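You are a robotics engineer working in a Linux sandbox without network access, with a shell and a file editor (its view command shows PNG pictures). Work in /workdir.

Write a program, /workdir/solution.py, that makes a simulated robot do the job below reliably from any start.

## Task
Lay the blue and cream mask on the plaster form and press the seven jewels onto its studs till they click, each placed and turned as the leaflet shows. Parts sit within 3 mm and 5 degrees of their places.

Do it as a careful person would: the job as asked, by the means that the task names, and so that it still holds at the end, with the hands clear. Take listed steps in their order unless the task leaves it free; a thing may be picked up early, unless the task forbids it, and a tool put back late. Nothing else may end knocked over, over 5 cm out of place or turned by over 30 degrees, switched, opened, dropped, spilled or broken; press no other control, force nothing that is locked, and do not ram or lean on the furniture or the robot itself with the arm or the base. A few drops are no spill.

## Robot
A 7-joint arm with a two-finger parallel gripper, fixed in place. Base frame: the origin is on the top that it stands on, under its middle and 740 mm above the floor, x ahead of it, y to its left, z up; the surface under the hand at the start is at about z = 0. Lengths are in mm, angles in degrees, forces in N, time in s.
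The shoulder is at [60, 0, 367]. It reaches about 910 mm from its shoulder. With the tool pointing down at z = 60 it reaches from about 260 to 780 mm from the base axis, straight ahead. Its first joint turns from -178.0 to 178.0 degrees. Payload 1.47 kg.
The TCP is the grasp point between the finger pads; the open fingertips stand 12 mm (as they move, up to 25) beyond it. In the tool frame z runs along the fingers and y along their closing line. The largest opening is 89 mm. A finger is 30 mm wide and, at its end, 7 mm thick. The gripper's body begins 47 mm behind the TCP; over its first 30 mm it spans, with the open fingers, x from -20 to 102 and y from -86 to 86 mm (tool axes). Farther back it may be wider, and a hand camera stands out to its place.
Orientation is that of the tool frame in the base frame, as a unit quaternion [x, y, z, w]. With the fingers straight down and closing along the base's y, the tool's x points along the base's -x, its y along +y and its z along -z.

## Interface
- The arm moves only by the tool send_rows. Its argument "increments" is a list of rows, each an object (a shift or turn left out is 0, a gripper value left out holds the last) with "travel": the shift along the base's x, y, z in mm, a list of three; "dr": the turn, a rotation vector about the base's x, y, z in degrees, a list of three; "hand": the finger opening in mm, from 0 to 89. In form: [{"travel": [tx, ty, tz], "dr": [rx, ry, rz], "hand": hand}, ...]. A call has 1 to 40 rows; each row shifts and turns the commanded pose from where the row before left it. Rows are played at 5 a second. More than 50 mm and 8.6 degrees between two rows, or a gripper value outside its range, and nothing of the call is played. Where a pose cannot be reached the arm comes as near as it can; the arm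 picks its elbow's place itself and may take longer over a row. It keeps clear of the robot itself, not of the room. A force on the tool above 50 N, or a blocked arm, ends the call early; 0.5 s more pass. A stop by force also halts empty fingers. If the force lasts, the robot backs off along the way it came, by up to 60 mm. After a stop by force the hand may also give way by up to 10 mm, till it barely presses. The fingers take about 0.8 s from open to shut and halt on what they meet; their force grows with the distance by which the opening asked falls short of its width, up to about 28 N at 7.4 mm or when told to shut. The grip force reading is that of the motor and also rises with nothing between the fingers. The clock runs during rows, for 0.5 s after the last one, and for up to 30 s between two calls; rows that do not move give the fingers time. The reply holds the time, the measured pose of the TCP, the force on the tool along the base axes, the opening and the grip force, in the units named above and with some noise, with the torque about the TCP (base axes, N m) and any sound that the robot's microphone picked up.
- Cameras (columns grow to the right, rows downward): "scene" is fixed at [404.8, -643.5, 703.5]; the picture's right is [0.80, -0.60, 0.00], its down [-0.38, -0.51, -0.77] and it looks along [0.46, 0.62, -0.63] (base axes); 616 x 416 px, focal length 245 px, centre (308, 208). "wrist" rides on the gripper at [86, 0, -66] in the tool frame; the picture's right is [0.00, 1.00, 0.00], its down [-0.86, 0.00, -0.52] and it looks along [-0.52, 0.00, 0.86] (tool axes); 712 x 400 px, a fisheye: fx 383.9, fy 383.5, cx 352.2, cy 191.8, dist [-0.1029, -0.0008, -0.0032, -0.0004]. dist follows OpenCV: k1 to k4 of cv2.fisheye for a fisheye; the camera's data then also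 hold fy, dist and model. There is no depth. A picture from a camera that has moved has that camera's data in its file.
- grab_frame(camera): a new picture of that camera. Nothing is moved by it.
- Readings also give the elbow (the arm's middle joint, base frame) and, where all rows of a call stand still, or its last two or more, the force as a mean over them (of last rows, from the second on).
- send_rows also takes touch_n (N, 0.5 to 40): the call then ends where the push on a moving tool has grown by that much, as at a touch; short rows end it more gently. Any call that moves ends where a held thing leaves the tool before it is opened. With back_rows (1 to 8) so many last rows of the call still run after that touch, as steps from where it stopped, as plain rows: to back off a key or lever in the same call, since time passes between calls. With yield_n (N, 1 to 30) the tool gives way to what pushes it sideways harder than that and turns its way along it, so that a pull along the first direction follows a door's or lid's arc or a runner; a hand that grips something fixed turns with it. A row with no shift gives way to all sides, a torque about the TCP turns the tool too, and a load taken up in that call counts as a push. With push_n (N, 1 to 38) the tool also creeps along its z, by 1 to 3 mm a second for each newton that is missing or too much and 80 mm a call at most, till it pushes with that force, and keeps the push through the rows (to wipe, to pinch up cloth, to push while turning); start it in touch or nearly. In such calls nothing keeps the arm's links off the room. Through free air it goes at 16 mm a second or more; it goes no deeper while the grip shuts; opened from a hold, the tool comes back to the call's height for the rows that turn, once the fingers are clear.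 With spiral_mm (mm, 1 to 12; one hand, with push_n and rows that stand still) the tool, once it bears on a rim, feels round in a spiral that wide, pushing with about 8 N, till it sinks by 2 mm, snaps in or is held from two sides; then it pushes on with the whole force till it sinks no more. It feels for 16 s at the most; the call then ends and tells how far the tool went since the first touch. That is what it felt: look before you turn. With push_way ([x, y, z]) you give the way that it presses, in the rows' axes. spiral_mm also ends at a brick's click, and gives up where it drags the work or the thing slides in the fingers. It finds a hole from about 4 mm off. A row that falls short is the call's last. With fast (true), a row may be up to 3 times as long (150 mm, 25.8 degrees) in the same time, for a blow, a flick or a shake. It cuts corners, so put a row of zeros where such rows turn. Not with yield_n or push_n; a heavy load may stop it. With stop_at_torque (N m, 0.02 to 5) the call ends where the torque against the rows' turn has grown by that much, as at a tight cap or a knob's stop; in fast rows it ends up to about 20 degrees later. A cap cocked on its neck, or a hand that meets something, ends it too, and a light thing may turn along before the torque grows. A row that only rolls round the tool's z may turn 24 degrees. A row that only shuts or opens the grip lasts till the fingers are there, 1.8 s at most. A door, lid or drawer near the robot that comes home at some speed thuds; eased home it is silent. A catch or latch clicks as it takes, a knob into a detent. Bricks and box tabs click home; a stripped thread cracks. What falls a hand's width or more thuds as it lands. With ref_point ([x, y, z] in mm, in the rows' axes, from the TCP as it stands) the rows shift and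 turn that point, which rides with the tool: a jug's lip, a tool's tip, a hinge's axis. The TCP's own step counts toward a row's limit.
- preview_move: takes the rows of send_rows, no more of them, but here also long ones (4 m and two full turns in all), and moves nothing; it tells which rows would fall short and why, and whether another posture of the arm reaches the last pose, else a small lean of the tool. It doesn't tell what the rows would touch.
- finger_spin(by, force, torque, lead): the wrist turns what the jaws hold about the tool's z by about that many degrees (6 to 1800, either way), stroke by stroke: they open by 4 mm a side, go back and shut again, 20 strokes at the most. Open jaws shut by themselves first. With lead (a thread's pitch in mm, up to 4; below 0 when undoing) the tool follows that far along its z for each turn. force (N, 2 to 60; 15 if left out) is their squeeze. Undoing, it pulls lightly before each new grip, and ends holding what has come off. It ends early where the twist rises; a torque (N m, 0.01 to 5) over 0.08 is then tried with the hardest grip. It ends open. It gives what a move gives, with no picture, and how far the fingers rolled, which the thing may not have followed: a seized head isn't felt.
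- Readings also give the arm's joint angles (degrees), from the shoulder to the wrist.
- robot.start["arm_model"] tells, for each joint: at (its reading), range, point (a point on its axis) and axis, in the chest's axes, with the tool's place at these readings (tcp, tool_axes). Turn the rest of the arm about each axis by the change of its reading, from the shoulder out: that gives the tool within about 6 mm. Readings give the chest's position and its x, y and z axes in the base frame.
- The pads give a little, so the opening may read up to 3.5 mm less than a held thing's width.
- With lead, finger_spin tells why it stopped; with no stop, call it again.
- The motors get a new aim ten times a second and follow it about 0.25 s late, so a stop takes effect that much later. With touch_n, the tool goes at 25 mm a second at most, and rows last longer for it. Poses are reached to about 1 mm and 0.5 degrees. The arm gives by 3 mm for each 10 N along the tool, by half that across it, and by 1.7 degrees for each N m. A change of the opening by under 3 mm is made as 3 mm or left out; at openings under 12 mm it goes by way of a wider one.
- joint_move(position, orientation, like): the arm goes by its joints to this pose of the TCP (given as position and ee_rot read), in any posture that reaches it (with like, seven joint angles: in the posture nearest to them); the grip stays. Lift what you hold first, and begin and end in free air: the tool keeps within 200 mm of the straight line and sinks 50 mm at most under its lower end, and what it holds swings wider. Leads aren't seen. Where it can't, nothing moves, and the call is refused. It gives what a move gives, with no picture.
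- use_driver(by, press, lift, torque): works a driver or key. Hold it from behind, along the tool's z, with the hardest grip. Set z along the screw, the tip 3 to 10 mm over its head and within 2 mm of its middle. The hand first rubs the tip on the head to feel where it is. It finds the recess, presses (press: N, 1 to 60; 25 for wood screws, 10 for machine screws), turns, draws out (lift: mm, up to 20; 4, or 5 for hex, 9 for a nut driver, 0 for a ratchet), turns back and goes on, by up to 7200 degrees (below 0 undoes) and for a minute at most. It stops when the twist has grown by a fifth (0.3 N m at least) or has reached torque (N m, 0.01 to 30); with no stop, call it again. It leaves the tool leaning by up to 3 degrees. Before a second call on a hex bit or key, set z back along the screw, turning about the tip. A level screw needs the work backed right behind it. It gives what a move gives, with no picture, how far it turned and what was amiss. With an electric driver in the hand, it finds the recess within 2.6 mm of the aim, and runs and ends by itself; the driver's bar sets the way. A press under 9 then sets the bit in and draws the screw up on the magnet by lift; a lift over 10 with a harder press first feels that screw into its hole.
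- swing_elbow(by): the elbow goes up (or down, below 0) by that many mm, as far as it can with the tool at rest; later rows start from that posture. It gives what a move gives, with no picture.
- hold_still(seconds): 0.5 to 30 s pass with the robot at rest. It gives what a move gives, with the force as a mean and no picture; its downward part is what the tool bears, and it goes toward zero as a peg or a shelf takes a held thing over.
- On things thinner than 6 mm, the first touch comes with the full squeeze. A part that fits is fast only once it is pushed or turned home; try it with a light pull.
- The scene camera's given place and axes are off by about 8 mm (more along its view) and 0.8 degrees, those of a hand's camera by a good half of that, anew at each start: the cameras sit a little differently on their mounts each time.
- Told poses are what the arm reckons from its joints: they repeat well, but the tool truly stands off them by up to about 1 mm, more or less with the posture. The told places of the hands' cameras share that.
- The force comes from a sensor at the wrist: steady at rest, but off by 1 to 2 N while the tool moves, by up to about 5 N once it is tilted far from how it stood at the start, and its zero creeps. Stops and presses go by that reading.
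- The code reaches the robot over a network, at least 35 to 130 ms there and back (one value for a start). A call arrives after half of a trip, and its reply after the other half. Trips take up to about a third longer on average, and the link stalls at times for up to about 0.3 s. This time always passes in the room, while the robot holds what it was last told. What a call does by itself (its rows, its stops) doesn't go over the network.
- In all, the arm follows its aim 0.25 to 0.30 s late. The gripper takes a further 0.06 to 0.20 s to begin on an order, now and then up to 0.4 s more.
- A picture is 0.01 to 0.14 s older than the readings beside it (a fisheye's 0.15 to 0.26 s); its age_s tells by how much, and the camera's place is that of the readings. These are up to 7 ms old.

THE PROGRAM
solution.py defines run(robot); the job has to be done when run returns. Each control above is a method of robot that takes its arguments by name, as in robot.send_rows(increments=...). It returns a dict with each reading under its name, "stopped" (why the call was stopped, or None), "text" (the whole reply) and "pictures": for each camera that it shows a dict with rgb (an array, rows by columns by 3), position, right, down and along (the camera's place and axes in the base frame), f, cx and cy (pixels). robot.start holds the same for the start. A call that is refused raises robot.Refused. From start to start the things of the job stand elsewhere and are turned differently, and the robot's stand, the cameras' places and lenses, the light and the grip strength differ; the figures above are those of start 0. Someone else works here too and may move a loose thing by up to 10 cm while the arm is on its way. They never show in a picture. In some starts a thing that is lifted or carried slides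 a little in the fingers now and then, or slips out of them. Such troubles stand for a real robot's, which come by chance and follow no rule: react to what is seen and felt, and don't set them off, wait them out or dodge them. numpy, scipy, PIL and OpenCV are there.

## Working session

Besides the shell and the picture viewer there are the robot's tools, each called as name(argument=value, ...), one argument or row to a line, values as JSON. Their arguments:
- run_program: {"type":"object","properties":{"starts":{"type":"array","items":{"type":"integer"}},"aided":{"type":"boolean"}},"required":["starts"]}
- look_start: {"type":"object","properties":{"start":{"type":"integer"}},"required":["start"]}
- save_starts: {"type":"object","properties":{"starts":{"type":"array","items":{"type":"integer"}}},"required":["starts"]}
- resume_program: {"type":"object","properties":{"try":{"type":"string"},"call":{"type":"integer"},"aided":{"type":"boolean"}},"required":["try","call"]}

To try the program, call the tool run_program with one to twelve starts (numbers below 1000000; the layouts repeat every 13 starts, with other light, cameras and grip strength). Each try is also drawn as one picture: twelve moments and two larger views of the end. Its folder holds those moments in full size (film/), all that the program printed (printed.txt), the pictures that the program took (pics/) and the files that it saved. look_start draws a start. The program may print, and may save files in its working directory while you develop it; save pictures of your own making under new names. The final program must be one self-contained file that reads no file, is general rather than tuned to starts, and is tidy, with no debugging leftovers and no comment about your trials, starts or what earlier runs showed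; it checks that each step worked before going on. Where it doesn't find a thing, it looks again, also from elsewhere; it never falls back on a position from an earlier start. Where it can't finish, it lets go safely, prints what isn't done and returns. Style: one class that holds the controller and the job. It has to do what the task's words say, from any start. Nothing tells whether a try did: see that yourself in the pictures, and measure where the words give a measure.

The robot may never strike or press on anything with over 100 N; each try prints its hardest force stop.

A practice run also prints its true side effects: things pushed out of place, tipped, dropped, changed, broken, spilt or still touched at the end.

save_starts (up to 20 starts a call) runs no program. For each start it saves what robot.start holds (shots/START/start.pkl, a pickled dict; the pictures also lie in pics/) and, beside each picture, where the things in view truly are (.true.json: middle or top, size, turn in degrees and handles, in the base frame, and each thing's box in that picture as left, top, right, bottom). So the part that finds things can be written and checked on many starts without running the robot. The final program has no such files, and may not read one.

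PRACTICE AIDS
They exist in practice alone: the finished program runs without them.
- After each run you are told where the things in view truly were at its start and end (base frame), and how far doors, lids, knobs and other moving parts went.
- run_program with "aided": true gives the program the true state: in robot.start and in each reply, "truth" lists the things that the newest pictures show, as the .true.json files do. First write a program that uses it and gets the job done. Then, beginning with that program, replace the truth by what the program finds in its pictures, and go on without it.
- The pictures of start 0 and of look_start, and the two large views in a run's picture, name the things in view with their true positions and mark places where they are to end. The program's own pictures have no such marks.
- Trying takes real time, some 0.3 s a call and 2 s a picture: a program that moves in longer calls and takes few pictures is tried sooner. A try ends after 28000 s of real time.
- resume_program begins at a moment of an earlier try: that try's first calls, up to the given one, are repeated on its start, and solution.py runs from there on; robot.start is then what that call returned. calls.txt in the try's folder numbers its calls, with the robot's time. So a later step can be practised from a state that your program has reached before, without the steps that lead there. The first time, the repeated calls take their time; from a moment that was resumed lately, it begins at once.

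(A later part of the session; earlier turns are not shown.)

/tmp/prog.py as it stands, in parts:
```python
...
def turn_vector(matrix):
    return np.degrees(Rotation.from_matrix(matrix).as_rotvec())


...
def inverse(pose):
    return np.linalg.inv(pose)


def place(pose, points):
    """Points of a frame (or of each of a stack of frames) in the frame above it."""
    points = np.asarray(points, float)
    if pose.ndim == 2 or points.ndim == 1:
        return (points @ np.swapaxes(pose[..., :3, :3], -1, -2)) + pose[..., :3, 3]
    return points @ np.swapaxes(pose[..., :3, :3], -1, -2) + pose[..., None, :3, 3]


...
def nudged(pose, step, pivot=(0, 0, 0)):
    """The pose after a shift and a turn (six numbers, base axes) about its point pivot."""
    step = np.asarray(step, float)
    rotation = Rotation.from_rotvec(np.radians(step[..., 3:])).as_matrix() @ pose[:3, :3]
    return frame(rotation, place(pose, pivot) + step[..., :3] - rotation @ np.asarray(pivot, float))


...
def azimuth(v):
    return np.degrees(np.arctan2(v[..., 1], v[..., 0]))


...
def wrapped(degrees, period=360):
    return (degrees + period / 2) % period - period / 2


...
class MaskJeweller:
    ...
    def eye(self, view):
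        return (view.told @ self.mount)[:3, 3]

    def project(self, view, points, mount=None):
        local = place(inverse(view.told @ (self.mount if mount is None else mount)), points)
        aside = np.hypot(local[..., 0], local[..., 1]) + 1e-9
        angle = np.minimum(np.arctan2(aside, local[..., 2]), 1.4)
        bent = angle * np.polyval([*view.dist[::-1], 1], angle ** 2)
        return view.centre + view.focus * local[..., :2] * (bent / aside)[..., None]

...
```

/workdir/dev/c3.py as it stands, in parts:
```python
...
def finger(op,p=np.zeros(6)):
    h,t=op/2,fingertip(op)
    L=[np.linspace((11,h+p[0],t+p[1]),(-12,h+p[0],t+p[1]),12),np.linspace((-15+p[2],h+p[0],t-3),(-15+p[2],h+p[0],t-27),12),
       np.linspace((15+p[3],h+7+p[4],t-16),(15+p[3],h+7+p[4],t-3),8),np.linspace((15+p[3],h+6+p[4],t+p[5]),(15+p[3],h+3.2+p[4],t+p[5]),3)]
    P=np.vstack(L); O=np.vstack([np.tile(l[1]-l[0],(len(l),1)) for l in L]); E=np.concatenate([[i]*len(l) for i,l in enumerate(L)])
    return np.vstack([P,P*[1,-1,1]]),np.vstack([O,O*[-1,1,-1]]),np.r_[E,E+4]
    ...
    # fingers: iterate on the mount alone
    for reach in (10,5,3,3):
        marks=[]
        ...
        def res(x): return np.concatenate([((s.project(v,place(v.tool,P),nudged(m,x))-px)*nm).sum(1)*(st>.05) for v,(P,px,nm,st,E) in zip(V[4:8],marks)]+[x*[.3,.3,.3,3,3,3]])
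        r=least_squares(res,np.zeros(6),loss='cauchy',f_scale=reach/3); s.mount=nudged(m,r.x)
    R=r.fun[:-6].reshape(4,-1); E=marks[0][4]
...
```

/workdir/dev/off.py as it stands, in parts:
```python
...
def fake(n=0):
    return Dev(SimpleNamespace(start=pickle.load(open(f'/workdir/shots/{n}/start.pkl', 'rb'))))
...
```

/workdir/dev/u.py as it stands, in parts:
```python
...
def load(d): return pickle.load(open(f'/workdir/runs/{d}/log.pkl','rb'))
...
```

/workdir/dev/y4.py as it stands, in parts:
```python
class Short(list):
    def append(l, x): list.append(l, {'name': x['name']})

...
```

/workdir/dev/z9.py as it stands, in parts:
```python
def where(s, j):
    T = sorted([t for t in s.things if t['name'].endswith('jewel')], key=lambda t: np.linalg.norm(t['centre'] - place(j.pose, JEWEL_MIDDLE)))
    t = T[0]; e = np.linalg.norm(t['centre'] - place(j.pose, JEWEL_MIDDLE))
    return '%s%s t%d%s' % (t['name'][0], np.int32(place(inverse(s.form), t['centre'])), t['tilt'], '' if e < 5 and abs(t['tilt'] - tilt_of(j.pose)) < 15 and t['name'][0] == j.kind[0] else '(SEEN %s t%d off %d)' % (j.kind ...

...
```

View /workdir/pics/a.png

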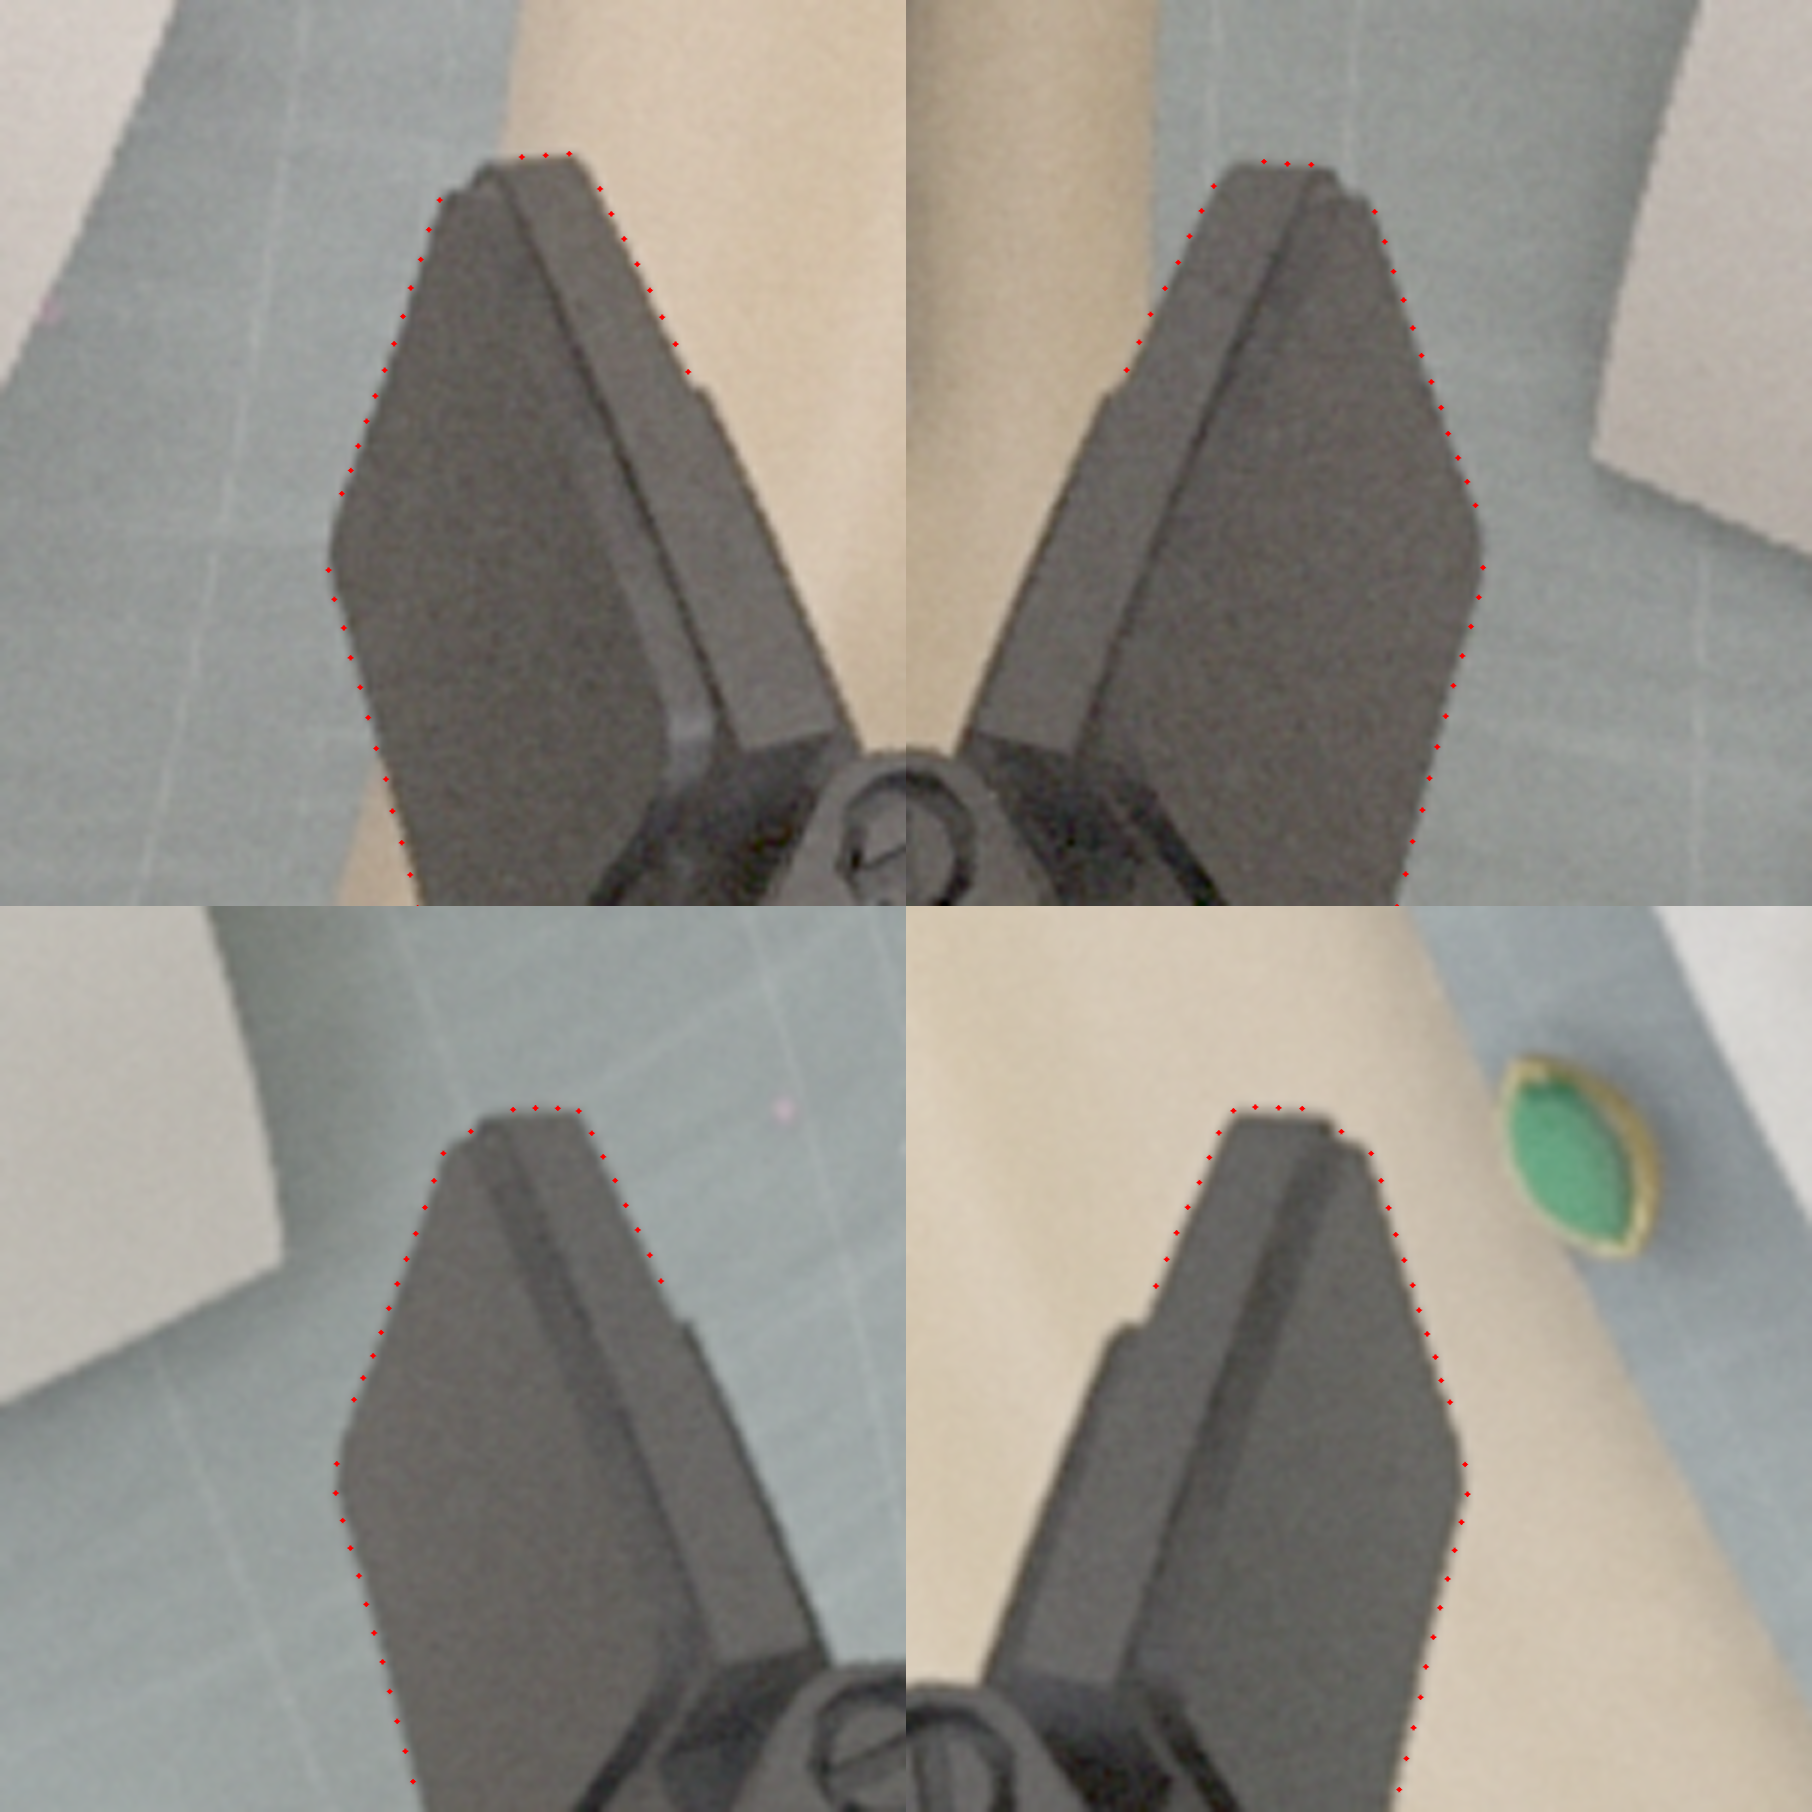

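```bash
cd /workdir && cat > dev/c4.py <<'EOF'
from dev.off import *
from scipy.sparse import lil_matrix
M=pickle.load(open('dev/cache/marks.pkl','rb')); s=fake(0); R=list(M)
def fing(P,E,g):
    g=g.reshape(4,3); d=g[E%4]*np.where(E[:,None]>=4,[1,-1,1],1); return P+d
def one(m,x,g,w=1.):
    mount=nudged(m['mount'],x[:6]); form=nudged(m['pose'],x[6:12]); out=[]
    for i,(v,(l,px,nm),(P,fx,fn,st,E)) in enumerate(zip(m['V'],m['form'],m['fing'])):
        e=x[12+6*i:18+6*i]; W=nudged(v.tool,e)@inverse(v.tool)
        out.append(((s.project(v,place(W@form,l),mount)-px)*nm).sum(1)/.5)
        out.append(((s.project(v,place(v.tool,fing(P,E,g)),mount)-fx)*fn).sum(1)*(st>.05)/.5)
    r=np.concatenate(out); r=np.sign(r)*np.sqrt(np.log1p(r**2))
    return np.r_[r,3*x[12:]/np.tile([.4]*3+[.05]*3,4)]
n=36; G=12
def res(z): return np.concatenate([one(M[r],z[G+n*i:G+n*i+n],z[:G]) for i,r in enumerate(R)]+[z[:G]/.5])
z=np.zeros(G+n*len(R)); z[:G]=[-0,-.3,0, -.3,-.3,0, .5,.5,0, .5,0,0]
# Gauss-Newton with Schur complement
for it in range(14):
    H=np.eye(G)*4; b=4*z[:G]; keep=[]
    for i,r in enumerate(R):
        x=z[G+n*i:G+n*i+n]; f=lambda q:one(M[r],q[G:],q[:G]); q=np.r_[z[:G],x]; r0=f(q)
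        J=np.array([(f(q+1e-3*e)-r0)/1e-3 for e in np.eye(G+n)]).T; A=J.T@J+1e-2*np.eye(G+n); gr=J.T@r0
        K=np.linalg.solve(A[G:,G:],np.c_[A[G:,:G],gr[G:]]); H+=A[:G,:G]-A[:G,G:]@K[:,:G]; b+=gr[:G]-A[:G,G:]@K[:,G]; keep.append(K)
    dg=-np.linalg.solve(H,b); z[:G]+=.7*dg
    for i,K in enumerate(keep): z[G+n*i:G+n*i+n]-=.7*(K[:,G]+K[:,:G]@dg)
    if it%3==1: print(it,round((res(z)**2).sum()),z[:G].reshape(4,3).round(2).tolist(),flush=True)
pickle.dump(z,open('dev/cache/z.pkl','wb'))
for i,r in enumerate(R):
    m=M[r]; x=z[G+n*i:G+n*i+n]; mount=nudged(m['mount'],x[:6]); form=nudged(m['pose'],x[6:12])
    t=[t for t in TR[str(m['n']%13)] if 'form' in t['name']][0]
    rr=np.array([((s.project(v,place(v.tool,fing(P,E,z[:G])),mount)-fx)*fn).sum(1) for v,(P,fx,fn,st,E) in zip(m['V'],m['fing'])]); E=m['fing'][0][4]
    e=lambda F:'%s %.1f'%((F[:3,3]-[*t['centre'][:2],9]).round(1),wrapped(azimuth(F[:3,0])-t['yaw']))
    print(r[4:],'old',e(m['pose']),'new',e(form),'mount',mount[:3,3].round(1),turn_vector(mount[:3,:3]).round(1),'res',np.array([np.median(rr[:,E==k]) for k in range(8)]).round(1),'pose err',np.abs(x[12:].reshape(4,6)).max(0).round(2)[[0,1,2,5]])
EOF
time dev/py dev/c4.py
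```

```text
1 18305 [[0.34, 0.75, 1.38], [-3.12, 1.04, -0.27], [-1.14, 2.17, 0.39], [0.06, 0.12, 0.77]]
4 17609 [[0.39, 1.23, 2.08], [-3.04, 1.01, -0.3], [-0.88, 2.14, -0.18], [0.04, 0.06, 0.91]]
7 17338 [[0.3, 1.42, 2.41], [-2.77, 0.92, -0.39], [-0.5, 1.97, -0.49], [0.18, 0.05, 0.84]]
10 17176 [[0.39, 1.56, 2.65], [-2.55, 0.85, -0.44], [-0.22, 1.82, -0.69], [0.18, 0.03, 0.87]]
13 17134 [[0.45, 1.58, 2.69], [-2.52, 0.84, -0.46], [-0.08, 1.76, -0.66], [0.17, 0.03, 0.89]]
start102 old [ 0.4 -2.5  2.7] 0.8 new [ 0.  -2.1  1.1] -0.1 mount [-1.5  6.2 -0.9] [-0.1  0.2 -0.7] res [ 0.7 -0.6  0.8  1.5 -1.9 -2.2  3.5  0.2] pose err [0.26 0.39 0.06 0.01]
start112 old [1.  1.7 0.3] -0.0 new [0.7 1.6 1.3] 0.1 mount [ 0.6  2.7 -3. ] [-1.   0.   0.2] res [ 0.   0.8 -1.2  0.9 -0.6 -1.8  2.2  1. ] pose err [0.26 0.15 0.3  0.  ]
start111 old [-1.4  0.7  0.9] -0.1 new [-1.6  0.6  1.6] 0.6 mount [-4.4 -1.4 -9.6] [-0.5  0.3 -0.5] res [-0.1 -1.7  1.3  2.2 -0.1  0.   0.8  0.6] pose err [0.43 0.26 0.18 0.01]
start110 old [-0.4  1.1  1.5] -0.4 new [-0.6  1.1  2.1] 0.0 mount [-3.8  1.2 -8.7] [-1.   0.1 -0.2] res [ 0.  -0.9  1.  -0.1  0.1 -1.5  1.5  0.2] pose err [0.1  0.16 0.18 0.01]
start109 old [-0.3 -1.2  0.7] 1.3 new [-0.5 -1.   1.1] 0.5 mount [-0.   4.7 -1. ] [-0.3  0.2  0.2] res [-0.9 -0.8  2.9  4.5  3.2 -0.   0.5  4.4] pose err [0.38 0.41 0.19 0.01]
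start108 old [-0.1  0.2  1.4] -0.1 new [-0.   0.2  1.7] 0.0 mount [ 1.2  2.8 -7. ] [-0.4  0.3  0.3] res [ 0.4 -0.3  0.2 -0.3  0.2 -0.6  0.3 -0.4] pose err [0.17 0.15 0.26 0.  ]
start107 old [-0.2  0.4  2. ] 0.9 new [-0.   0.4  1.6] -0.1 mount [ 2.5 -3.2  0.5] [-0.5  0.1  0.6] res [-0.6  0.   0.9  0.5  0.  -1.7  2.4  2.7] pose err [0.28 0.43 0.36 0.01]
start105 old [0.5 2.4 1.8] 0.4 new [0.5 2.4 1.9] -0.0 mount [ 5.8 -2.5 -8.5] [ 0.   0.1 -0.3] res [-0.1 -1.2  1.2 -0.5  0.1 -0.6  0.2 -0.7] pose err [0.13 0.16 0.14 0.  ]
start104 old [-1.1  0.3  1.7] 0.4 new [-1.   0.2  1.6] 0.8 mount [-10.9  -2.7   4.8] [-0.2  0.4 -0.7] res [ 0.  -0.3  1.   0.5 -0.  -0.5  1.7 -0.6] pose err [0.16 0.3  0.21 0.01]
start101 old [-0.6 -0.   2.6] -0.0 new [-0.9  0.2  1.4] -0.2 mount [ 2.6 -1.2 14.4] [ 0.  -0.2  0.2] res [-0.7 -0.2  0.3 -0.9 -0.9 -0.1  1.7 -0.1] pose err [0.42 0.22 0.23 0.01]
start8 old [-1.2  0.9  0.8] -0.2 new [-1.5  1.   1.6] -0.3 mount [ 2.1 -1.5  2.6] [-0.3  0.2  0.3] res [-1.8 -1.7  3.3  0.7  0.8 -1.6  0.9  3.1] pose err [0.06 0.39 0.17 0.01]
start3 old [-1.  -1.   0.8] 1.4 new [-0.9 -1.   0.7] 0.5 mount [-2.7 -0.2  5.2] [-0.3  0.1 -0. ] res [ 0.1 -0.7  1.1 -0.6  0.2 -0.9  0.4 -0.7] pose err [0.15 0.31 0.22 0.01]
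start22 old [0.  0.4 0.7] -0.4 new [-0.2  0.4  1.5] -0.5 mount [-0.1  1.6 -0.8] [-0.5 -0.3  0.2] res [-1.4 -1.2  1.4 -0.5  0.1 -0.4  0.7  0.5] pose err [0.18 0.45 0.47 0.  ]
start1 old [0.  2.2 1.7] 0.2 new [-0.1  2.2  2.3] 0.3 mount [ 4.3 -1.9 -2.9] [-0.5  0.2 -0.5] res [-0.8 -1.   0.6 -0.6 -1.3 -0.2  1.2 -1.4] pose err [0.11 0.18 0.1  0.  ]
start9 old [ 0.3 -0.5  2. ] -1.3 new [ 0.6 -0.4  1.1] -0.5 mount [2.4 1.5 7.7] [-0.1 -0.  -0.4] res [-0.6 -0.4  2.  -1.2  0.6 -0.3  0.3 -0.2] pose err [0.13 0.57 0.49 0.  ]
start12 old [ 0.   1.1 -0.9] 0.5 new [-0.   0.9  0.4] 0.4 mount [-1.3  2.2 -0.2] [-0.5 -0.3 -0.7] res [-0.5 -0.2 -0.7  1.4  0.7  0.5 -1.1 -0.2] pose err [0.26 0.24 0.22 0.  ]
start11 old [-0.5 -0.3  1.3] -0.9 new [-0.2 -0.3  1.1] -0.6 mount [ 4.3  0.9 10.4] [-0.6  0.6  0. ] res [-0.2 -1.4  1.6  1.7 -0.  -2.9  2.2  2.3] pose err [0.43 0.13 0.17 0.01]
start10 old [ 1.  -0.7  1.5] -0.1 new [ 1.1 -0.5  0.8] 0.0 mount [2.5 3.9 4.6] [-0.4 -0.4  0.2] res [ 0.1 -0.1  0.9  0.8  0.3  0.2  0.2  0.7] pose err [0.17 0.14 0.19 0.01]
start7 old [0.  1.6 1.4] -0.2 new [-0.   1.4  1.8] 0.1 mount [-1.  -2.3 -9.5] [-0.1 -0.  -0.1] res [-0.1 -0.9  0.4  0.3  0.8 -0.1  0.1  1.1] pose err [0.08 0.19 0.22 0.  ]
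start6 old [-0.4 -0.1  1.7] 0.9 new [-0.4  0.1  1.7] 0.0 mount [ 1.6 -1.6 -5.6] [-0.1  0.4 -0.2] res [ 0.2 -0.1  0.1 -0.5 -0.1 -0.9 -0.3 -0.2] pose err [0.22 0.26 0.23 0.01]
start4 old [ 0.2 -0.6  1.9] -0.1 new [ 0.3 -0.7  2.2] 0.1 mount [ -4.   -2.2 -10. ] [-0.3  0.3 -0.1] res [-0.3 -0.1  0.6  0.5  0.  -0.4  1.   0. ] pose err [0.11 0.13 0.15 0.  ]
start5 old [0.8 0.3 1.2] 0.5 new [0.8 0.2 1.6] 0.6 mount [ 3.2 -4.4 -2.9] [-0.   0.3 -0.3] res [-0.1 -0.7  1.6  0.3  0.5  0.1  0.3  0.1] pose err [0.21 0.12 0.35 0.01]
start0 old [-1.3 -0.8  1.3] 0.2 new [-1.4 -0.6  1.3] 0.5 mount [ 2.8 -0.5  3. ] [-0.3  0.4 -0.4] res [-0.  -2.1  3.9  4.   0.6 -0.1  0.9  2.2] pose err [0.37 0.25 0.27 0.01]
real	0m9.258s
user	0m9.225s
sys	0m0.076s
```

```bash
cd /workdir && cat > dev/c5.py <<'EOF'
from dev.off import *
M=pickle.load(open('dev/cache/marks.pkl','rb')); s=fake(0); R=list(M)
def fing(P,E,g):
    d=g[:12].reshape(4,3)[E%4]*np.where(E[:,None]>=4,[1,-1,1],1); return P+d
def raw(m,x,g):
    mount=nudged(m['mount'],x[:6])
    return np.array([((s.project(v,place(v.tool,fing(P,E,g)),mount)-fx)*fn).sum(1)*(st>.05) for v,(P,fx,fn,st,E) in zip(m['V'],m['fing'])])
def one(m,x,g):
    r=np.median(raw(m,x,g),0)/.3; r=np.sign(r)*np.sqrt(2*(np.sqrt(1+r**2)-1))
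    return np.r_[r,x/[2,2,1.5,.5,.5,.5]]
n=6;G=12; z=np.zeros(G+n*len(R))
f=lambda z:np.concatenate([one(M[r],z[G+n*i:G+n*i+n],z[:G]) for i,r in enumerate(R)]+[z[:G]/1.5])
from scipy.sparse import lil_matrix
k=len(one(M[R[0]],z[:6],z[:G])); S=lil_matrix((k*len(R)+G,len(z))); S[:,:G]=1
for i in range(len(R)): S[k*i:k*i+k,G+n*i:G+n*i+n]=1
z=least_squares(f,z,jac_sparsity=S,diff_step=None,max_nfev=40).x
print(z[:G].reshape(4,3))
A=[]
for i,r in enumerate(R):
    rr=np.median(raw(M[r],z[G+n*i:G+n*i+n],z[:G]),0); E=M[r]['fing'][0][4]; A.append(rr)
    print(r[4:],z[G+n*i:G+n*i+n].round(1),np.array([np.median(rr[E==k]) for k in range(8)]).round(1),rr.std().round(2))
print(np.median(A,0).reshape(2,-1).round(1))
EOF
time dev/py dev/c5.py
```

```text
[[ 6.65  3.24  5.2 ]
 [-5.87  2.58 -3.18]
 [-2.51  3.84 -5.92]
 [-2.06  0.8   3.65]]
start102 [ 4.6  1.2  2.3  0.3 -1.1  0.9] [ 0.  -0.2 -0.1  0.1  0.1 -0.   0.2 -0.5] 0.28
start112 [ 0.3 -0.3 -1.1 -0.3  0.1 -0.2] [-0.1  0.  -0.2  0.4 -0.   0.  -0.  -0.1] 0.31
start111 [-0.8 -2.3 -0.7 -0.9  0.1 -0.3] [-0.1  0.2 -0.   0.3 -0.1  0.2  0.1  0.4] 0.26
start110 [-1.   0.4 -1.1  0.4  0.1 -0.5] [ 0.1 -0.   0.1 -0.8  0.1  0.   0.2 -1.6] 0.41
start109 [ 0.2 -1.  -0.6 -0.7 -0.1  0.7] [-0.1  1.1 -0.   1.  -0.3  0.1 -0.1  0.4] 0.57
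start108 [-0.3  0.6 -1.   0.3 -0.  -0.1] [ 0.  -0.1 -0.   0.   0.1 -0.   0.  -0.4] 0.22
start107 [ 2.2 -1.2  1.  -0.6 -0.4  0.3] [-0.1  0.1 -0.2  1.  -0.1  0.2  0.   0.4] 0.34
start105 [ 0.7  0.8 -0.9  0.7  0.   0.4] [ 0.2 -0.3  0.  -0.7  0.1 -0.2 -0.1 -0.3] 0.26
start104 [-0.6  0.4 -0.1  0.4 -0.2 -0.1] [ 0.1 -0.   0.1 -0.2  0.2 -0.   0.2 -1.1] 0.33
start101 [ 0.6 -0.2  2.   0.3 -0.4  0.2] [-0.  -0.1 -0.1 -0.   0.1  0.1  0.2 -0.2] 0.25
start8 [-2.2  0.4 -0.4  0.1  0.7 -0.4] [ 0.1  0.1  0.1 -0.2  0.  -0.2 -0.3  0. ] 0.31
start3 [ 1.3  1.2 -0.1  0.7 -0.3  0.7] [ 0.1 -0.2  0.1 -0.5  0.1 -0.3 -0.1 -0.6] 0.28
start22 [ 0.4 -0.7 -0.7 -0.2 -0.3 -0.1] [-0.  -0.  -0.3  0.1  0.   0.1  0.1 -0. ] 0.21
start1 [ 1.2 -1.  -0.  -0.2 -0.4  0.1] [-0.  -0.1 -0.2  0.1  0.   0.1  0.1  0.1] 0.18
start9 [-1.6  0.9  0.9  0.4  0.5 -0.9] [ 0.1  0.1  0.2 -0.8  0.  -0.  -0.  -0.2] 0.3
start12 [ 0.9 -2.3 -0.9 -1.3 -0.4  0.3] [-0.1  0.5 -0.2  0.6 -0.1  0.2 -0.   0.3] 0.42
start11 [ 0.4 -0.6  1.  -0.3 -0.1 -0.4] [-0.  -0.  -0.2  0.2 -0.1  0.1 -0.   0.1] 0.25
start10 [-0.8  0.6  0.7 -0.1  0.3 -0.1] [ 0.   0.2 -0.  -0.2  0.   0.1  0.   0.1] 0.3
start7 [ 0.  -0.9 -1.4 -0.1 -0.2 -0.4] [-0.  -0.  -0.2  0.2  0.1  0.1  0.1 -0.1] 0.3
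start6 [ 0.7 -1.  -0.4 -0.  -0.2  0.9] [-0.  -0.1 -0.1  0.   0.  -0.1 -0.1 -0. ] 0.16
start4 [ 0.6 -1.1 -0.3 -0.5 -0.3 -0.2] [-0.1  0.2 -0.   0.5 -0.1  0.1  0.1  0.1] 0.23
start5 [ 0.4 -0.6 -0.9  0.1 -0.1 -0. ] [ 0.1 -0.   0.1 -0.5  0.   0.   0.  -0. ] 0.3
start0 [-1.1  0.2  0.4 -0.2  0.5 -0.1] [-0.   0.5  0.1  0.1 -0.1  0.1 -0.2  0.5] 0.33
[[-0.4  0.   0.1  0.   0.1  0.1  0.   0.   0.  -0.1 -0.  -0.1 -0.6  0.1  0.1  0.1  0.   0.   0.  -0.  -0.   0.   0.1  0.   0.1  0.   0.  -0.  -0.1 -0.1 -0.1 -0.1 -0.
   0.1  0.1]
 [-0.5  0.1  0.1  0.1  0.   0.1 -0.   0.   0.   0.1  0.1 -0.  -0.7  0.   0.1  0.1  0.1  0.1  0.1  0.   0.1  0.   0.   0.   0.   0.   0.1  0.1  0.  -0.  -0.  -0.1 -0.1
   0.   0. ]]
real	0m3.841s
user	0m3.867s
sys	0m0.073s
```

```bash
cd /workdir && cat > /tmp/e3.py <<'EOF'
t=open('dev/c5.py').read()
a=t.index('def fing'); b=t.index('def raw')
t=t[:a]+'''U=np.tile(np.concatenate([np.linspace(0,1,k) for k in (12,12,8,3)]),2); DIR=np.array([Y,Y,Y,X])
def fing(P,E,g):
    g=g.reshape(4,3)[E%4]; d=(g[:,0]*(1-U)+g[:,1]*U)[:,None]*DIR[E%4]
    return P+d*np.where(E[:,None]>=4,[1,-1,1],1)
'''+t[b:]
open('dev/c5.py','w').write(t)
EOF
python3 /tmp/e3.py; dev/py dev/c5.py
```

```text
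[[ 0.27  0.3   0.  ]
 [-0.56 -0.58  0.  ]
 [ 1.16  1.09  0.  ]
 [-0.71 -0.68  0.  ]]
start102 [ 4.8  1.8  2.7 -0.1 -1.2  0.9] [-0.1 -0.1 -0.2  0.2  0.2  0.   0.4 -0.6] 0.3
start112 [ 0.2  1.3 -0.9 -0.1  0.1 -0.2] [-0.1  0.1 -0.3  0.7 -0.1  0.1 -0.   0.1] 0.37
start111 [-0.9 -0.  -0.2 -0.4  0.3 -0.3] [-0.1  0.2 -0.   1.2 -0.1  0.1 -0.2  1.1] 0.41
start110 [-1.1  0.8 -0.  -0.2  0.3 -0.5] [ 0.1 -0.   0.1 -0.2  0.  -0.1 -0.  -1. ] 0.31
start109 [-0.1  1.  -0.7 -0.3 -0.1  0.6] [-0.1  1.2  0.   2.1 -0.9  0.2 -0.1  0.9] 0.77
start108 [-0.5  1.5 -0.2 -0.   0.1 -0. ] [ 0.  -0.1 -0.  -0.   0.1 -0.   0.  -0.2] 0.19
start107 [ 2.2  1.2  0.8 -0.1 -0.4  0.3] [-0.2  0.1 -0.2  1.3 -0.1  0.2  0.1  0.5] 0.38
start105 [ 0.9  1.6  0.2  0.2 -0.2  0.4] [ 0.2 -0.4 -0.1 -0.9  0.1 -0.2 -0.  -0.4] 0.29
start104 [-0.6  1.   0.3 -0.2  0.  -0.2] [ 0.1  0.1  0.3 -0.2  0.2 -0.2 -0.1 -1.2] 0.37
start101 [ 0.1  0.5  1.5 -0.3 -0.3  0.2] [ 0.1 -0.1 -0.1 -0.2  0.1  0.2  0.5 -0.2] 0.29
start8 [-2.1  1.8 -0.4  0.   0.6 -0.4] [ 0.1  0.1  0.2 -0.1 -0.  -0.1 -0.4  0. ] 0.32
start3 [ 1.5  1.9  0.1  0.1 -0.2  0.7] [ 0.2 -0.1  0.2 -1.   0.1 -0.4 -0.2 -1.2] 0.39
start22 [ 0.1  0.8 -0.6 -0.2 -0.2 -0.1] [-0.1  0.  -0.2  0.1  0.   0.1  0.1  0. ] 0.21
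start1 [ 1.1  0.8  0.2 -0.1 -0.4  0.2] [-0.  -0.2 -0.4  0.   0.1  0.1  0.3  0.1] 0.26
start9 [-1.3  1.5  1.  -0.2  0.4 -0.9] [ 0.2  0.1  0.3 -1.1  0.1 -0.   0.1 -0.6] 0.34
start12 [ 0.6 -0.2 -0.9 -0.8 -0.2  0.3] [-0.1  0.7 -0.3  1.8 -0.1  0.2 -0.1  1.6] 0.65
start11 [ 0.3  1.2  0.3 -0.  -0.1 -0.4] [-0.1 -0.  -0.3  0.6 -0.1  0.4  0.1  0.3] 0.34
start10 [-0.6  1.3  0.8 -0.5  0.2 -0.1] [ 0.1  0.2  0.  -0.6  0.1  0.1  0.3 -0.3] 0.34
start7 [ 0.   1.  -0.7 -0.  -0.2 -0.4] [-0.1 -0.1 -0.2  0.1  0.1 -0.   0.1 -0. ] 0.31
start6 [ 0.5  0.8  0.1 -0.  -0.2  0.9] [ 0.1 -0.1 -0.1 -0.1  0.1 -0.1 -0.  -0.1] 0.18
start4 [ 0.7  1.2  0.3 -0.2 -0.3 -0.2] [-0.1  0.2 -0.   0.6 -0.   0.  -0.   0.1] 0.24
start5 [ 0.8  0.2 -0.1 -0.5 -0.3 -0. ] [ 0.2 -0.1  0.  -0.5  0.1 -0.   0.1 -0.3] 0.29
start0 [-1.1  2.   0.2 -0.   0.4 -0. ] [-0.   0.6  0.1  0.1 -0.1  0.1 -0.2  0.6] 0.35
[[-0.5  0.   0.1  0.   0.1  0.1  0.   0.   0.  -0.  -0.  -0.1 -0.6  0.1  0.1  0.1  0.1  0.   0.  -0.  -0.  -0.   0.  -0.1  0.   0.  -0.1 -0.1 -0.1 -0.  -0.1 -0.  -0.
   0.  -0. ]
 [-0.6  0.1  0.1  0.1  0.   0.1  0.   0.   0.   0.   0.  -0.  -0.7  0.1  0.1  0.1  0.1  0.1  0.1  0.  -0.   0.   0.  -0.1  0.   0.   0.   0.   0.1  0.   0.   0.  -0.
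   0.   0. ]]
```

```bash
cd /workdir && python3 - <<'EOF'
t=open('dev/c3.py').read()
a=t.index('    L=[np.linspace((11'); b=t.index('    P=np.vstack(L)')
t=t[:a]+'''    L=[np.linspace((10,h+.3,t),(-12,h+.3,t),12),np.linspace((-15,h,t-4),(-15,h,t-27),12),
       np.linspace((15,h+7.6,t-15),(15,h+7.6,t-3),8),np.linspace((13.6,h+6.5,t),(13.6,h+3.5,t),3)]
'''+t[b:]
t=t.replace('(10,5,3,3)','(12,8,5,3,2)').replace("loss='cauchy',f_scale=reach/3","loss='soft_l1',f_scale=reach/3")
open('dev/c3.py','w').write(t)
EOF
dev/py dev/c3.py | cut -c1-130; dev/py dev/c5.py
```

```text
046_start102 edge res [-0.67  0.35 -0.59  0.93 -0.17  0.12 -0.04  0.27] sd 1.97 st 0.38 0.98 tip moved [4.8 1.8 3.4] [88.7, 88.7, 
045_start112 edge res [-0.02  0.63  0.18  0.78 -0.41  0.56 -0.77  0.28] sd 2.21 st 0.44 0.96 tip moved [ 0.6  1.4 -0.4] [88.8, 88.
045_start111 edge res [-0.31  1.02 -0.94  1.46 -0.45  0.61 -0.57  1.63] sd 1.80 st 0.48 1.0 tip moved [-0.8  0.3  0.7] [88.9, 88.9
045_start110 edge res [-0.11 -0.28 -0.44  0.61 -0.1  -0.04 -0.08  0.28] sd 1.91 st 0.48 1.0 tip moved [-1.1  1.3  0.5] [88.8, 88.8
045_start109 edge res [-0.96  1.82  0.44  0.89 -0.21  0.22 -0.29  0.79] sd 2.42 st 0.33 0.94 tip moved [0.8 0.6 0.3] [88.8, 88.8, 
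045_start108 edge res [-0.48  0.   -0.45  0.53 -0.21  0.25 -0.41  0.45] sd 1.14 st 0.44 0.97 tip moved [-0.8  2.2  0.2] [88.8, 88.
045_start107 edge res [-0.04  0.27 -0.39  1.85 -0.4   0.67 -0.72  1.1 ] sd 1.68 st 0.48 1.0 tip moved [2.8 1.7 1.4] [88.8, 88.8, 8
045_start105 edge res [ 0.01  0.25 -0.49  0.22 -0.18 -0.29  0.13  0.26] sd 1.64 st 0.63 0.99 tip moved [0.6 1.1 1.1] [88.8, 88.8, 
045_start104 edge res [-0.16  0.47  1.04  0.52 -0.02  0.   -0.26  0.04] sd 1.91 st 0.53 0.98 tip moved [0.1 1.2 0.8] [88.8, 88.8, 
045_start101 edge res [ 0.    0.    0.    0.55 -0.15  0.   -0.04  0.68] sd 1.78 st 0.51 0.9 tip moved [1.  1.4 1.8] [88.7, 88.7, 8
044_start8 edge res [-0.32  0.11  0.    0.79  0.11 -0.73 -1.39  0.66] sd 2.21 st 0.3 0.96 tip moved [-2.7  2.1  0.1] [88.8, 88.8, 
044_start3 edge res [-0.02  0.65  0.04  0.22 -0.09 -0.16 -0.24  0.12] sd 1.65 st 0.59 1.0 tip moved [1.9 1.7 0.8] [88.7, 88.7, 88.
044_start22 edge res [-0.85  0.04 -0.8   0.44 -0.52  0.22 -0.21  0.68] sd 1.71 st 0.57 0.99 tip moved [ 0.1  1.1 -0.2] [88.8, 88.8
044_start1 edge res [-0.58  0.06 -0.66  0.75 -0.4   0.2   0.05  0.49] sd 1.62 st 0.74 1.0 tip moved [0.6 1.1 0.5] [88.9, 88.9, 88.
043_start9 edge res [ 0.01  0.5   0.98  0.44 -0.2  -0.01 -0.19  0.33] sd 1.82 st 0.51 1.0 tip moved [-1.8  1.5  1.6] [88.8, 88.8, 
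043_start12 edge res [-0.6   0.87  0.09  2.84 -0.51  1.4  -1.    1.43] sd 2.45 st 0.66 0.97 tip moved [ 0.4 -0.3 -0.2] [88.8, 88.8
043_start11 edge res [-0.32  0.85 -0.76  1.52 -0.29 -0.02 -0.99  0.8 ] sd 1.91 st 0.58 0.99 tip moved [0.5 1.  1.1] [88.7, 88.7, 8
043_start10 edge res [-0.37  0.26  0.11  0.   -0.28  0.15  0.    0.61] sd 1.87 st 0.53 0.94 tip moved [-1.3  0.5  1.7] [88.9, 88.9
038_start7 edge res [-0.48  0.05 -0.53  0.96 -0.58  0.09 -0.05  0.82] sd 1.62 st 0.43 0.99 tip moved [-0.2  0.8  0. ] [88.9, 88.9,
038_start6 edge res [-0.32  0.06 -0.3   0.58 -0.21  0.33 -0.66  1.  ] sd 1.89 st 0.49 0.99 tip moved [1.3 1.  0.7] [88.7, 88.7, 88
038_start4 edge res [-0.37  0.41 -0.1   1.81 -0.23  0.21 -0.12  1.02] sd 1.02 st 0.47 0.97 tip moved [0.4 1.4 1. ] [88.8, 88.8, 88
037_start5 edge res [-0.17  0.54 -0.06  0.58 -0.47  0.06 -0.16  0.4 ] sd 1.76 st 0.66 0.98 tip moved [0.4 0.2 0.4] [88.9, 88.9, 88
037_start0 edge res [-0.28  0.73  0.19  1.65 -0.77  0.28  0.32  1.23] sd 1.99 st 0.48 0.98 tip moved [-0.6  1.1  1.1] [88.8, 88.8,
[[0.52 0.61 0.  ]
 [0.25 0.28 0.  ]
 [0.41 0.37 0.  ]
 [0.37 0.36 0.  ]]
start102 [ 4.8  1.3  2.4  0.1 -1.1  0.9] [-0.1 -0.2 -0.4  0.2  0.1  0.   0.3 -0.6] 0.28
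start112 [ 0.2  0.3 -1.1 -0.1  0.1 -0.3] [-0.1  0.4  0.1  1.1 -0.1  0.1 -0.   0. ] 0.47
start111 [-0.9 -0.7 -0.4 -0.3  0.2 -0.3] [-0.1  0.1 -0.   1.2 -0.1  0.1 -0.1  1.2] 0.38
start110 [-0.8 -0.  -0.2 -0.1  0.1 -0.4] [ 0.1 -0.1  0.1 -0.3  0.1 -0.1  0.1 -0.7] 0.29
start109 [ 0.5 -0.3 -0.7 -0.6 -0.4  0.6] [-0.1  1.3  0.4  1.8 -0.7  0.1 -0.2  0.5] 0.83
start108 [-0.5  0.9 -0.5  0.1  0.1 -0. ] [-0.  -0.1 -0.  -0.   0.1 -0.1 -0.  -0.2] 0.1
start107 [ 2.4  0.6  0.6  0.  -0.5  0.4] [-0.2  0.1 -0.1  1.2 -0.1  0.2  0.1  0.8] 0.32
start105 [ 0.8  0.6  0.1  0.1 -0.1  0.4] [ 0.2 -0.4 -0.  -0.8  0.1 -0.2 -0.1 -0.5] 0.27
start104 [-0.5  0.2  0.1 -0.1 -0.  -0.1] [ 0.1  0.   0.2 -0.3  0.1 -0.1 -0.  -1. ] 0.34
start101 [ 0.3 -0.   1.3 -0.  -0.4  0.2] [ 0.1 -0.2 -0.1 -0.2  0.1  0.1  0.3 -0.3] 0.24
start8 [-2.1  1.3 -0.7  0.2  0.6 -0.4] [ 0.1  0.1  0.2 -0.1 -0.  -0.2 -0.4  0.1] 0.39
start3 [ 1.6  1.2 -0.1  0.2 -0.3  0.8] [ 0.2 -0.3  0.1 -1.   0.1 -0.3 -0.2 -1.2] 0.39
start22 [ 0.2  0.2 -0.8 -0.  -0.2 -0.1] [-0.1 -0.  -0.3  0.2  0.   0.1  0.1  0.1] 0.2
start1 [ 1.   0.1 -0.  -0.  -0.4  0.1] [-0.  -0.1 -0.4  0.1  0.1  0.1  0.2  0.1] 0.18
start9 [-1.3  1.   0.7  0.   0.4 -0.9] [ 0.1  0.   0.3 -1.2  0.1 -0.1 -0.  -0.6] 0.36
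start12 [-0.1 -0.4 -1.2 -0.4  0.1  0.2] [-0.1  0.8  0.   1.5 -0.1  0.1 -0.   1.3] 0.53
start11 [ 0.3  0.3  0.2 -0.  -0.1 -0.4] [-0.1 -0.  -0.1  0.7 -0.1  0.2 -0.   0.5] 0.31
start10 [-0.7  0.9  0.5 -0.3  0.2 -0.1] [ 0.1  0.4  0.  -0.6  0.1  0.   0.3 -0.5] 0.37
start7 [ 0.1  0.1 -0.8  0.  -0.2 -0.4] [-0.1 -0.  -0.2  0.1  0.1 -0.   0.1 -0. ] 0.16
start6 [ 0.5 -0.1 -0.1 -0.  -0.2  0.9] [ 0.  -0.1 -0.1 -0.1  0.  -0.1 -0.   0. ] 0.14
start4 [ 0.6  0.5  0.1 -0.1 -0.2 -0.2] [-0.1  0.2 -0.1  0.6 -0.   0.1 -0.   0.1] 0.2
start5 [ 0.5 -0.6 -0.3 -0.4 -0.2 -0.1] [ 0.1 -0.1  0.1 -0.4  0.1 -0.   0.1 -0.3] 0.22
start0 [-1.   1.3  0.1  0.   0.4 -0. ] [-0.   0.6  0.1  0.2 -0.2  0.  -0.3  0.6] 0.49
[[-0.1 -0.  -0.  -0.  -0.  -0.   0.   0.   0.  -0.  -0.  -0.  -0.   0.   0.   0.1  0.1 -0.1  0.   0.   0.1 -0.1  0.  -0.1 -0.  -0.1  0.  -0.  -0.  -0.  -0.1 -0.1  0.
   0.1  0. ]
 [ 0.   0.   0.   0.   0.  -0.   0.   0.   0.   0.1  0.  -0.  -0.   0.1 -0.  -0.   0.  -0.  -0.  -0.   0.1  0.   0.   0.   0.  -0.   0.   0.   0.1  0.   0.1  0.1 -0.
   0.  -0. ]]
```

```bash
cd /workdir && cat >> dev/c5.py <<'EOF'
for i,r in enumerate(R[:5]):
    rr=raw(M[r],z[G+n*i:G+n*i+n],z[:G]); print(r)
    for v,q in zip(M[r]['V'],rr):
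        c=inverse(v.tool)@v.told
        print('  ',np.array([np.median(q[E==k]) for k in range(8)]).round(1),'cam in tool',c[:3,3].round(2),c[:3,2].round(4).tolist(),'down',(v.tool[2,:3]).round(2))
EOF
dev/py dev/c5.py | tail -25
```

```text
046_start102
   [-2.2 -1.4  0.4 -2.6  1.2  3.4 -3.7 -3.9] cam in tool [ 86.76   0.77 -64.73] [-0.5173, -0.0009, 0.8558] down [ 0.52  0.   -0.86]
   [-1.  -3.1  3.8  3.1  1.2  0.5  0.3  1.9] cam in tool [ 88.55   0.39 -64.39] [-0.5171, -0.0008, 0.8559] down [-0.06 -0.01 -1.  ]
   [ 1.7  1.5 -1.2  0.7 -2.9 -2.7  3.  -0.4] cam in tool [ 88.03  -1.15 -64.85] [-0.5175, 0.0012, 0.8557] down [-0.07 -0.   -1.  ]
   [ 0.8  0.8 -1.1 -0.5 -0.9 -0.6  0.3 -0.8] cam in tool [ 87.38  -0.3  -64.45] [-0.517, -0.0005, 0.856] down [-0.06  0.   -1.  ]
045_start112
   [ 1.8  0.8 -0.6  1.7 -1.  -1.7  1.9  0.5] cam in tool [ 86.18  -0.69 -65.09] [-0.5164, -0.0031, 0.8564] down [ 0.52  0.   -0.86]
   [-3.6  0.   5.3  2.9  4.6  2.7 -1.8  3.6] cam in tool [ 87.     1.04 -65.  ] [-0.5161, 0.0016, 0.8565] down [-0.07  0.   -1.  ]
   [-1.5 -1.2  0.8 -0.9  0.9  1.7 -1.9 -1.7] cam in tool [ 85.78   0.09 -65.28] [-0.5193, -0.0012, 0.8546] down [-0.07 -0.   -1.  ]
   [ 1.2  1.  -0.9  0.5 -1.5 -1.6  1.7 -0.4] cam in tool [ 86.1   -0.82 -65.32] [-0.5176, -0.0021, 0.8556] down [-0.06 -0.   -1.  ]
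045_start111
   [-0.3  1.5 -2.3 -3.4 -0.6  1.  -1.9 -3.6] cam in tool [ 85.29  -0.08 -65.91] [-0.5177, -0.0015, 0.8555] down [ 0.52  0.01 -0.85]
   [-1.6 -2.4  2.5  1.1  2.1  1.6 -1.4  1.1] cam in tool [ 86.72   0.47 -65.51] [-0.5166, 0.0003, 0.8563] down [-0.07 -0.01 -1.  ]
   [ 0.1 -1.2  1.6  2.   0.3 -0.7  1.2  2.1] cam in tool [ 87.28  -0.1  -65.38] [-0.518, -0.0007, 0.8554] down [-0.07  0.   -1.  ]
   [ 2.7  1.8 -1.6  1.7 -1.4 -2.5  2.6  1.4] cam in tool [ 86.73  -0.97 -65.07] [-0.5178, -0.0007, 0.8555] down [-0.07 -0.   -1.  ]
045_start110
   [ 2.7  3.3 -3.4 -1.  -2.3 -2.5  2.  -1.5] cam in tool [ 86.1   -0.95 -65.34] [-0.518, -0.0009, 0.8554] down [ 0.52 -0.   -0.85]
   [ 0.1 -1.   1.8  2.1  0.2 -1.2  1.8  1.9] cam in tool [ 87.32   0.03 -65.68] [-0.5155, -0.0004, 0.8569] down [-0.07  0.   -1.  ]
   [-1.7 -2.4  2.4  0.5  2.2  1.9 -1.8  0. ] cam in tool [ 86.64   0.69 -65.52] [-0.5166, 0.0005, 0.8562] down [-0.07  0.   -1.  ]
   [ 0.1  0.9 -1.6 -2.1 -0.1  1.  -1.7 -2.9] cam in tool [ 85.62   0.17 -65.52] [-0.5177, -0.0018, 0.8555] down [-0.07 -0.   -1.  ]
045_start109
   [ 0.8  3.2 -1.9  0.8 -1.6 -0.1 -1.1  0. ] cam in tool [ 85.45  -0.12 -65.82] [-0.5172, 0.0002, 0.8559] down [ 0.52 -0.   -0.85]
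   [ 4.2  2.7 -2.2  3.  -3.4 -4.3  4.8  1.8] cam in tool [ 87.35  -0.79 -64.71] [-0.5163, 0.0, 0.8564] down [-0.07 -0.   -1.  ]
   [-0.9 -2.4  2.7  2.3  0.3  0.3  0.6  0.9] cam in tool [ 87.57   0.78 -65.12] [-0.5175, 0.0011, 0.8557] down [-0.06  0.   -1.  ]
   [-1.2  0.   1.8  1.1  1.2  1.5 -1.3  0. ] cam in tool [ 86.97   1.01 -64.8 ] [-0.518, 0.0014, 0.8554] down [-0.07 -0.01 -1.  ]
```

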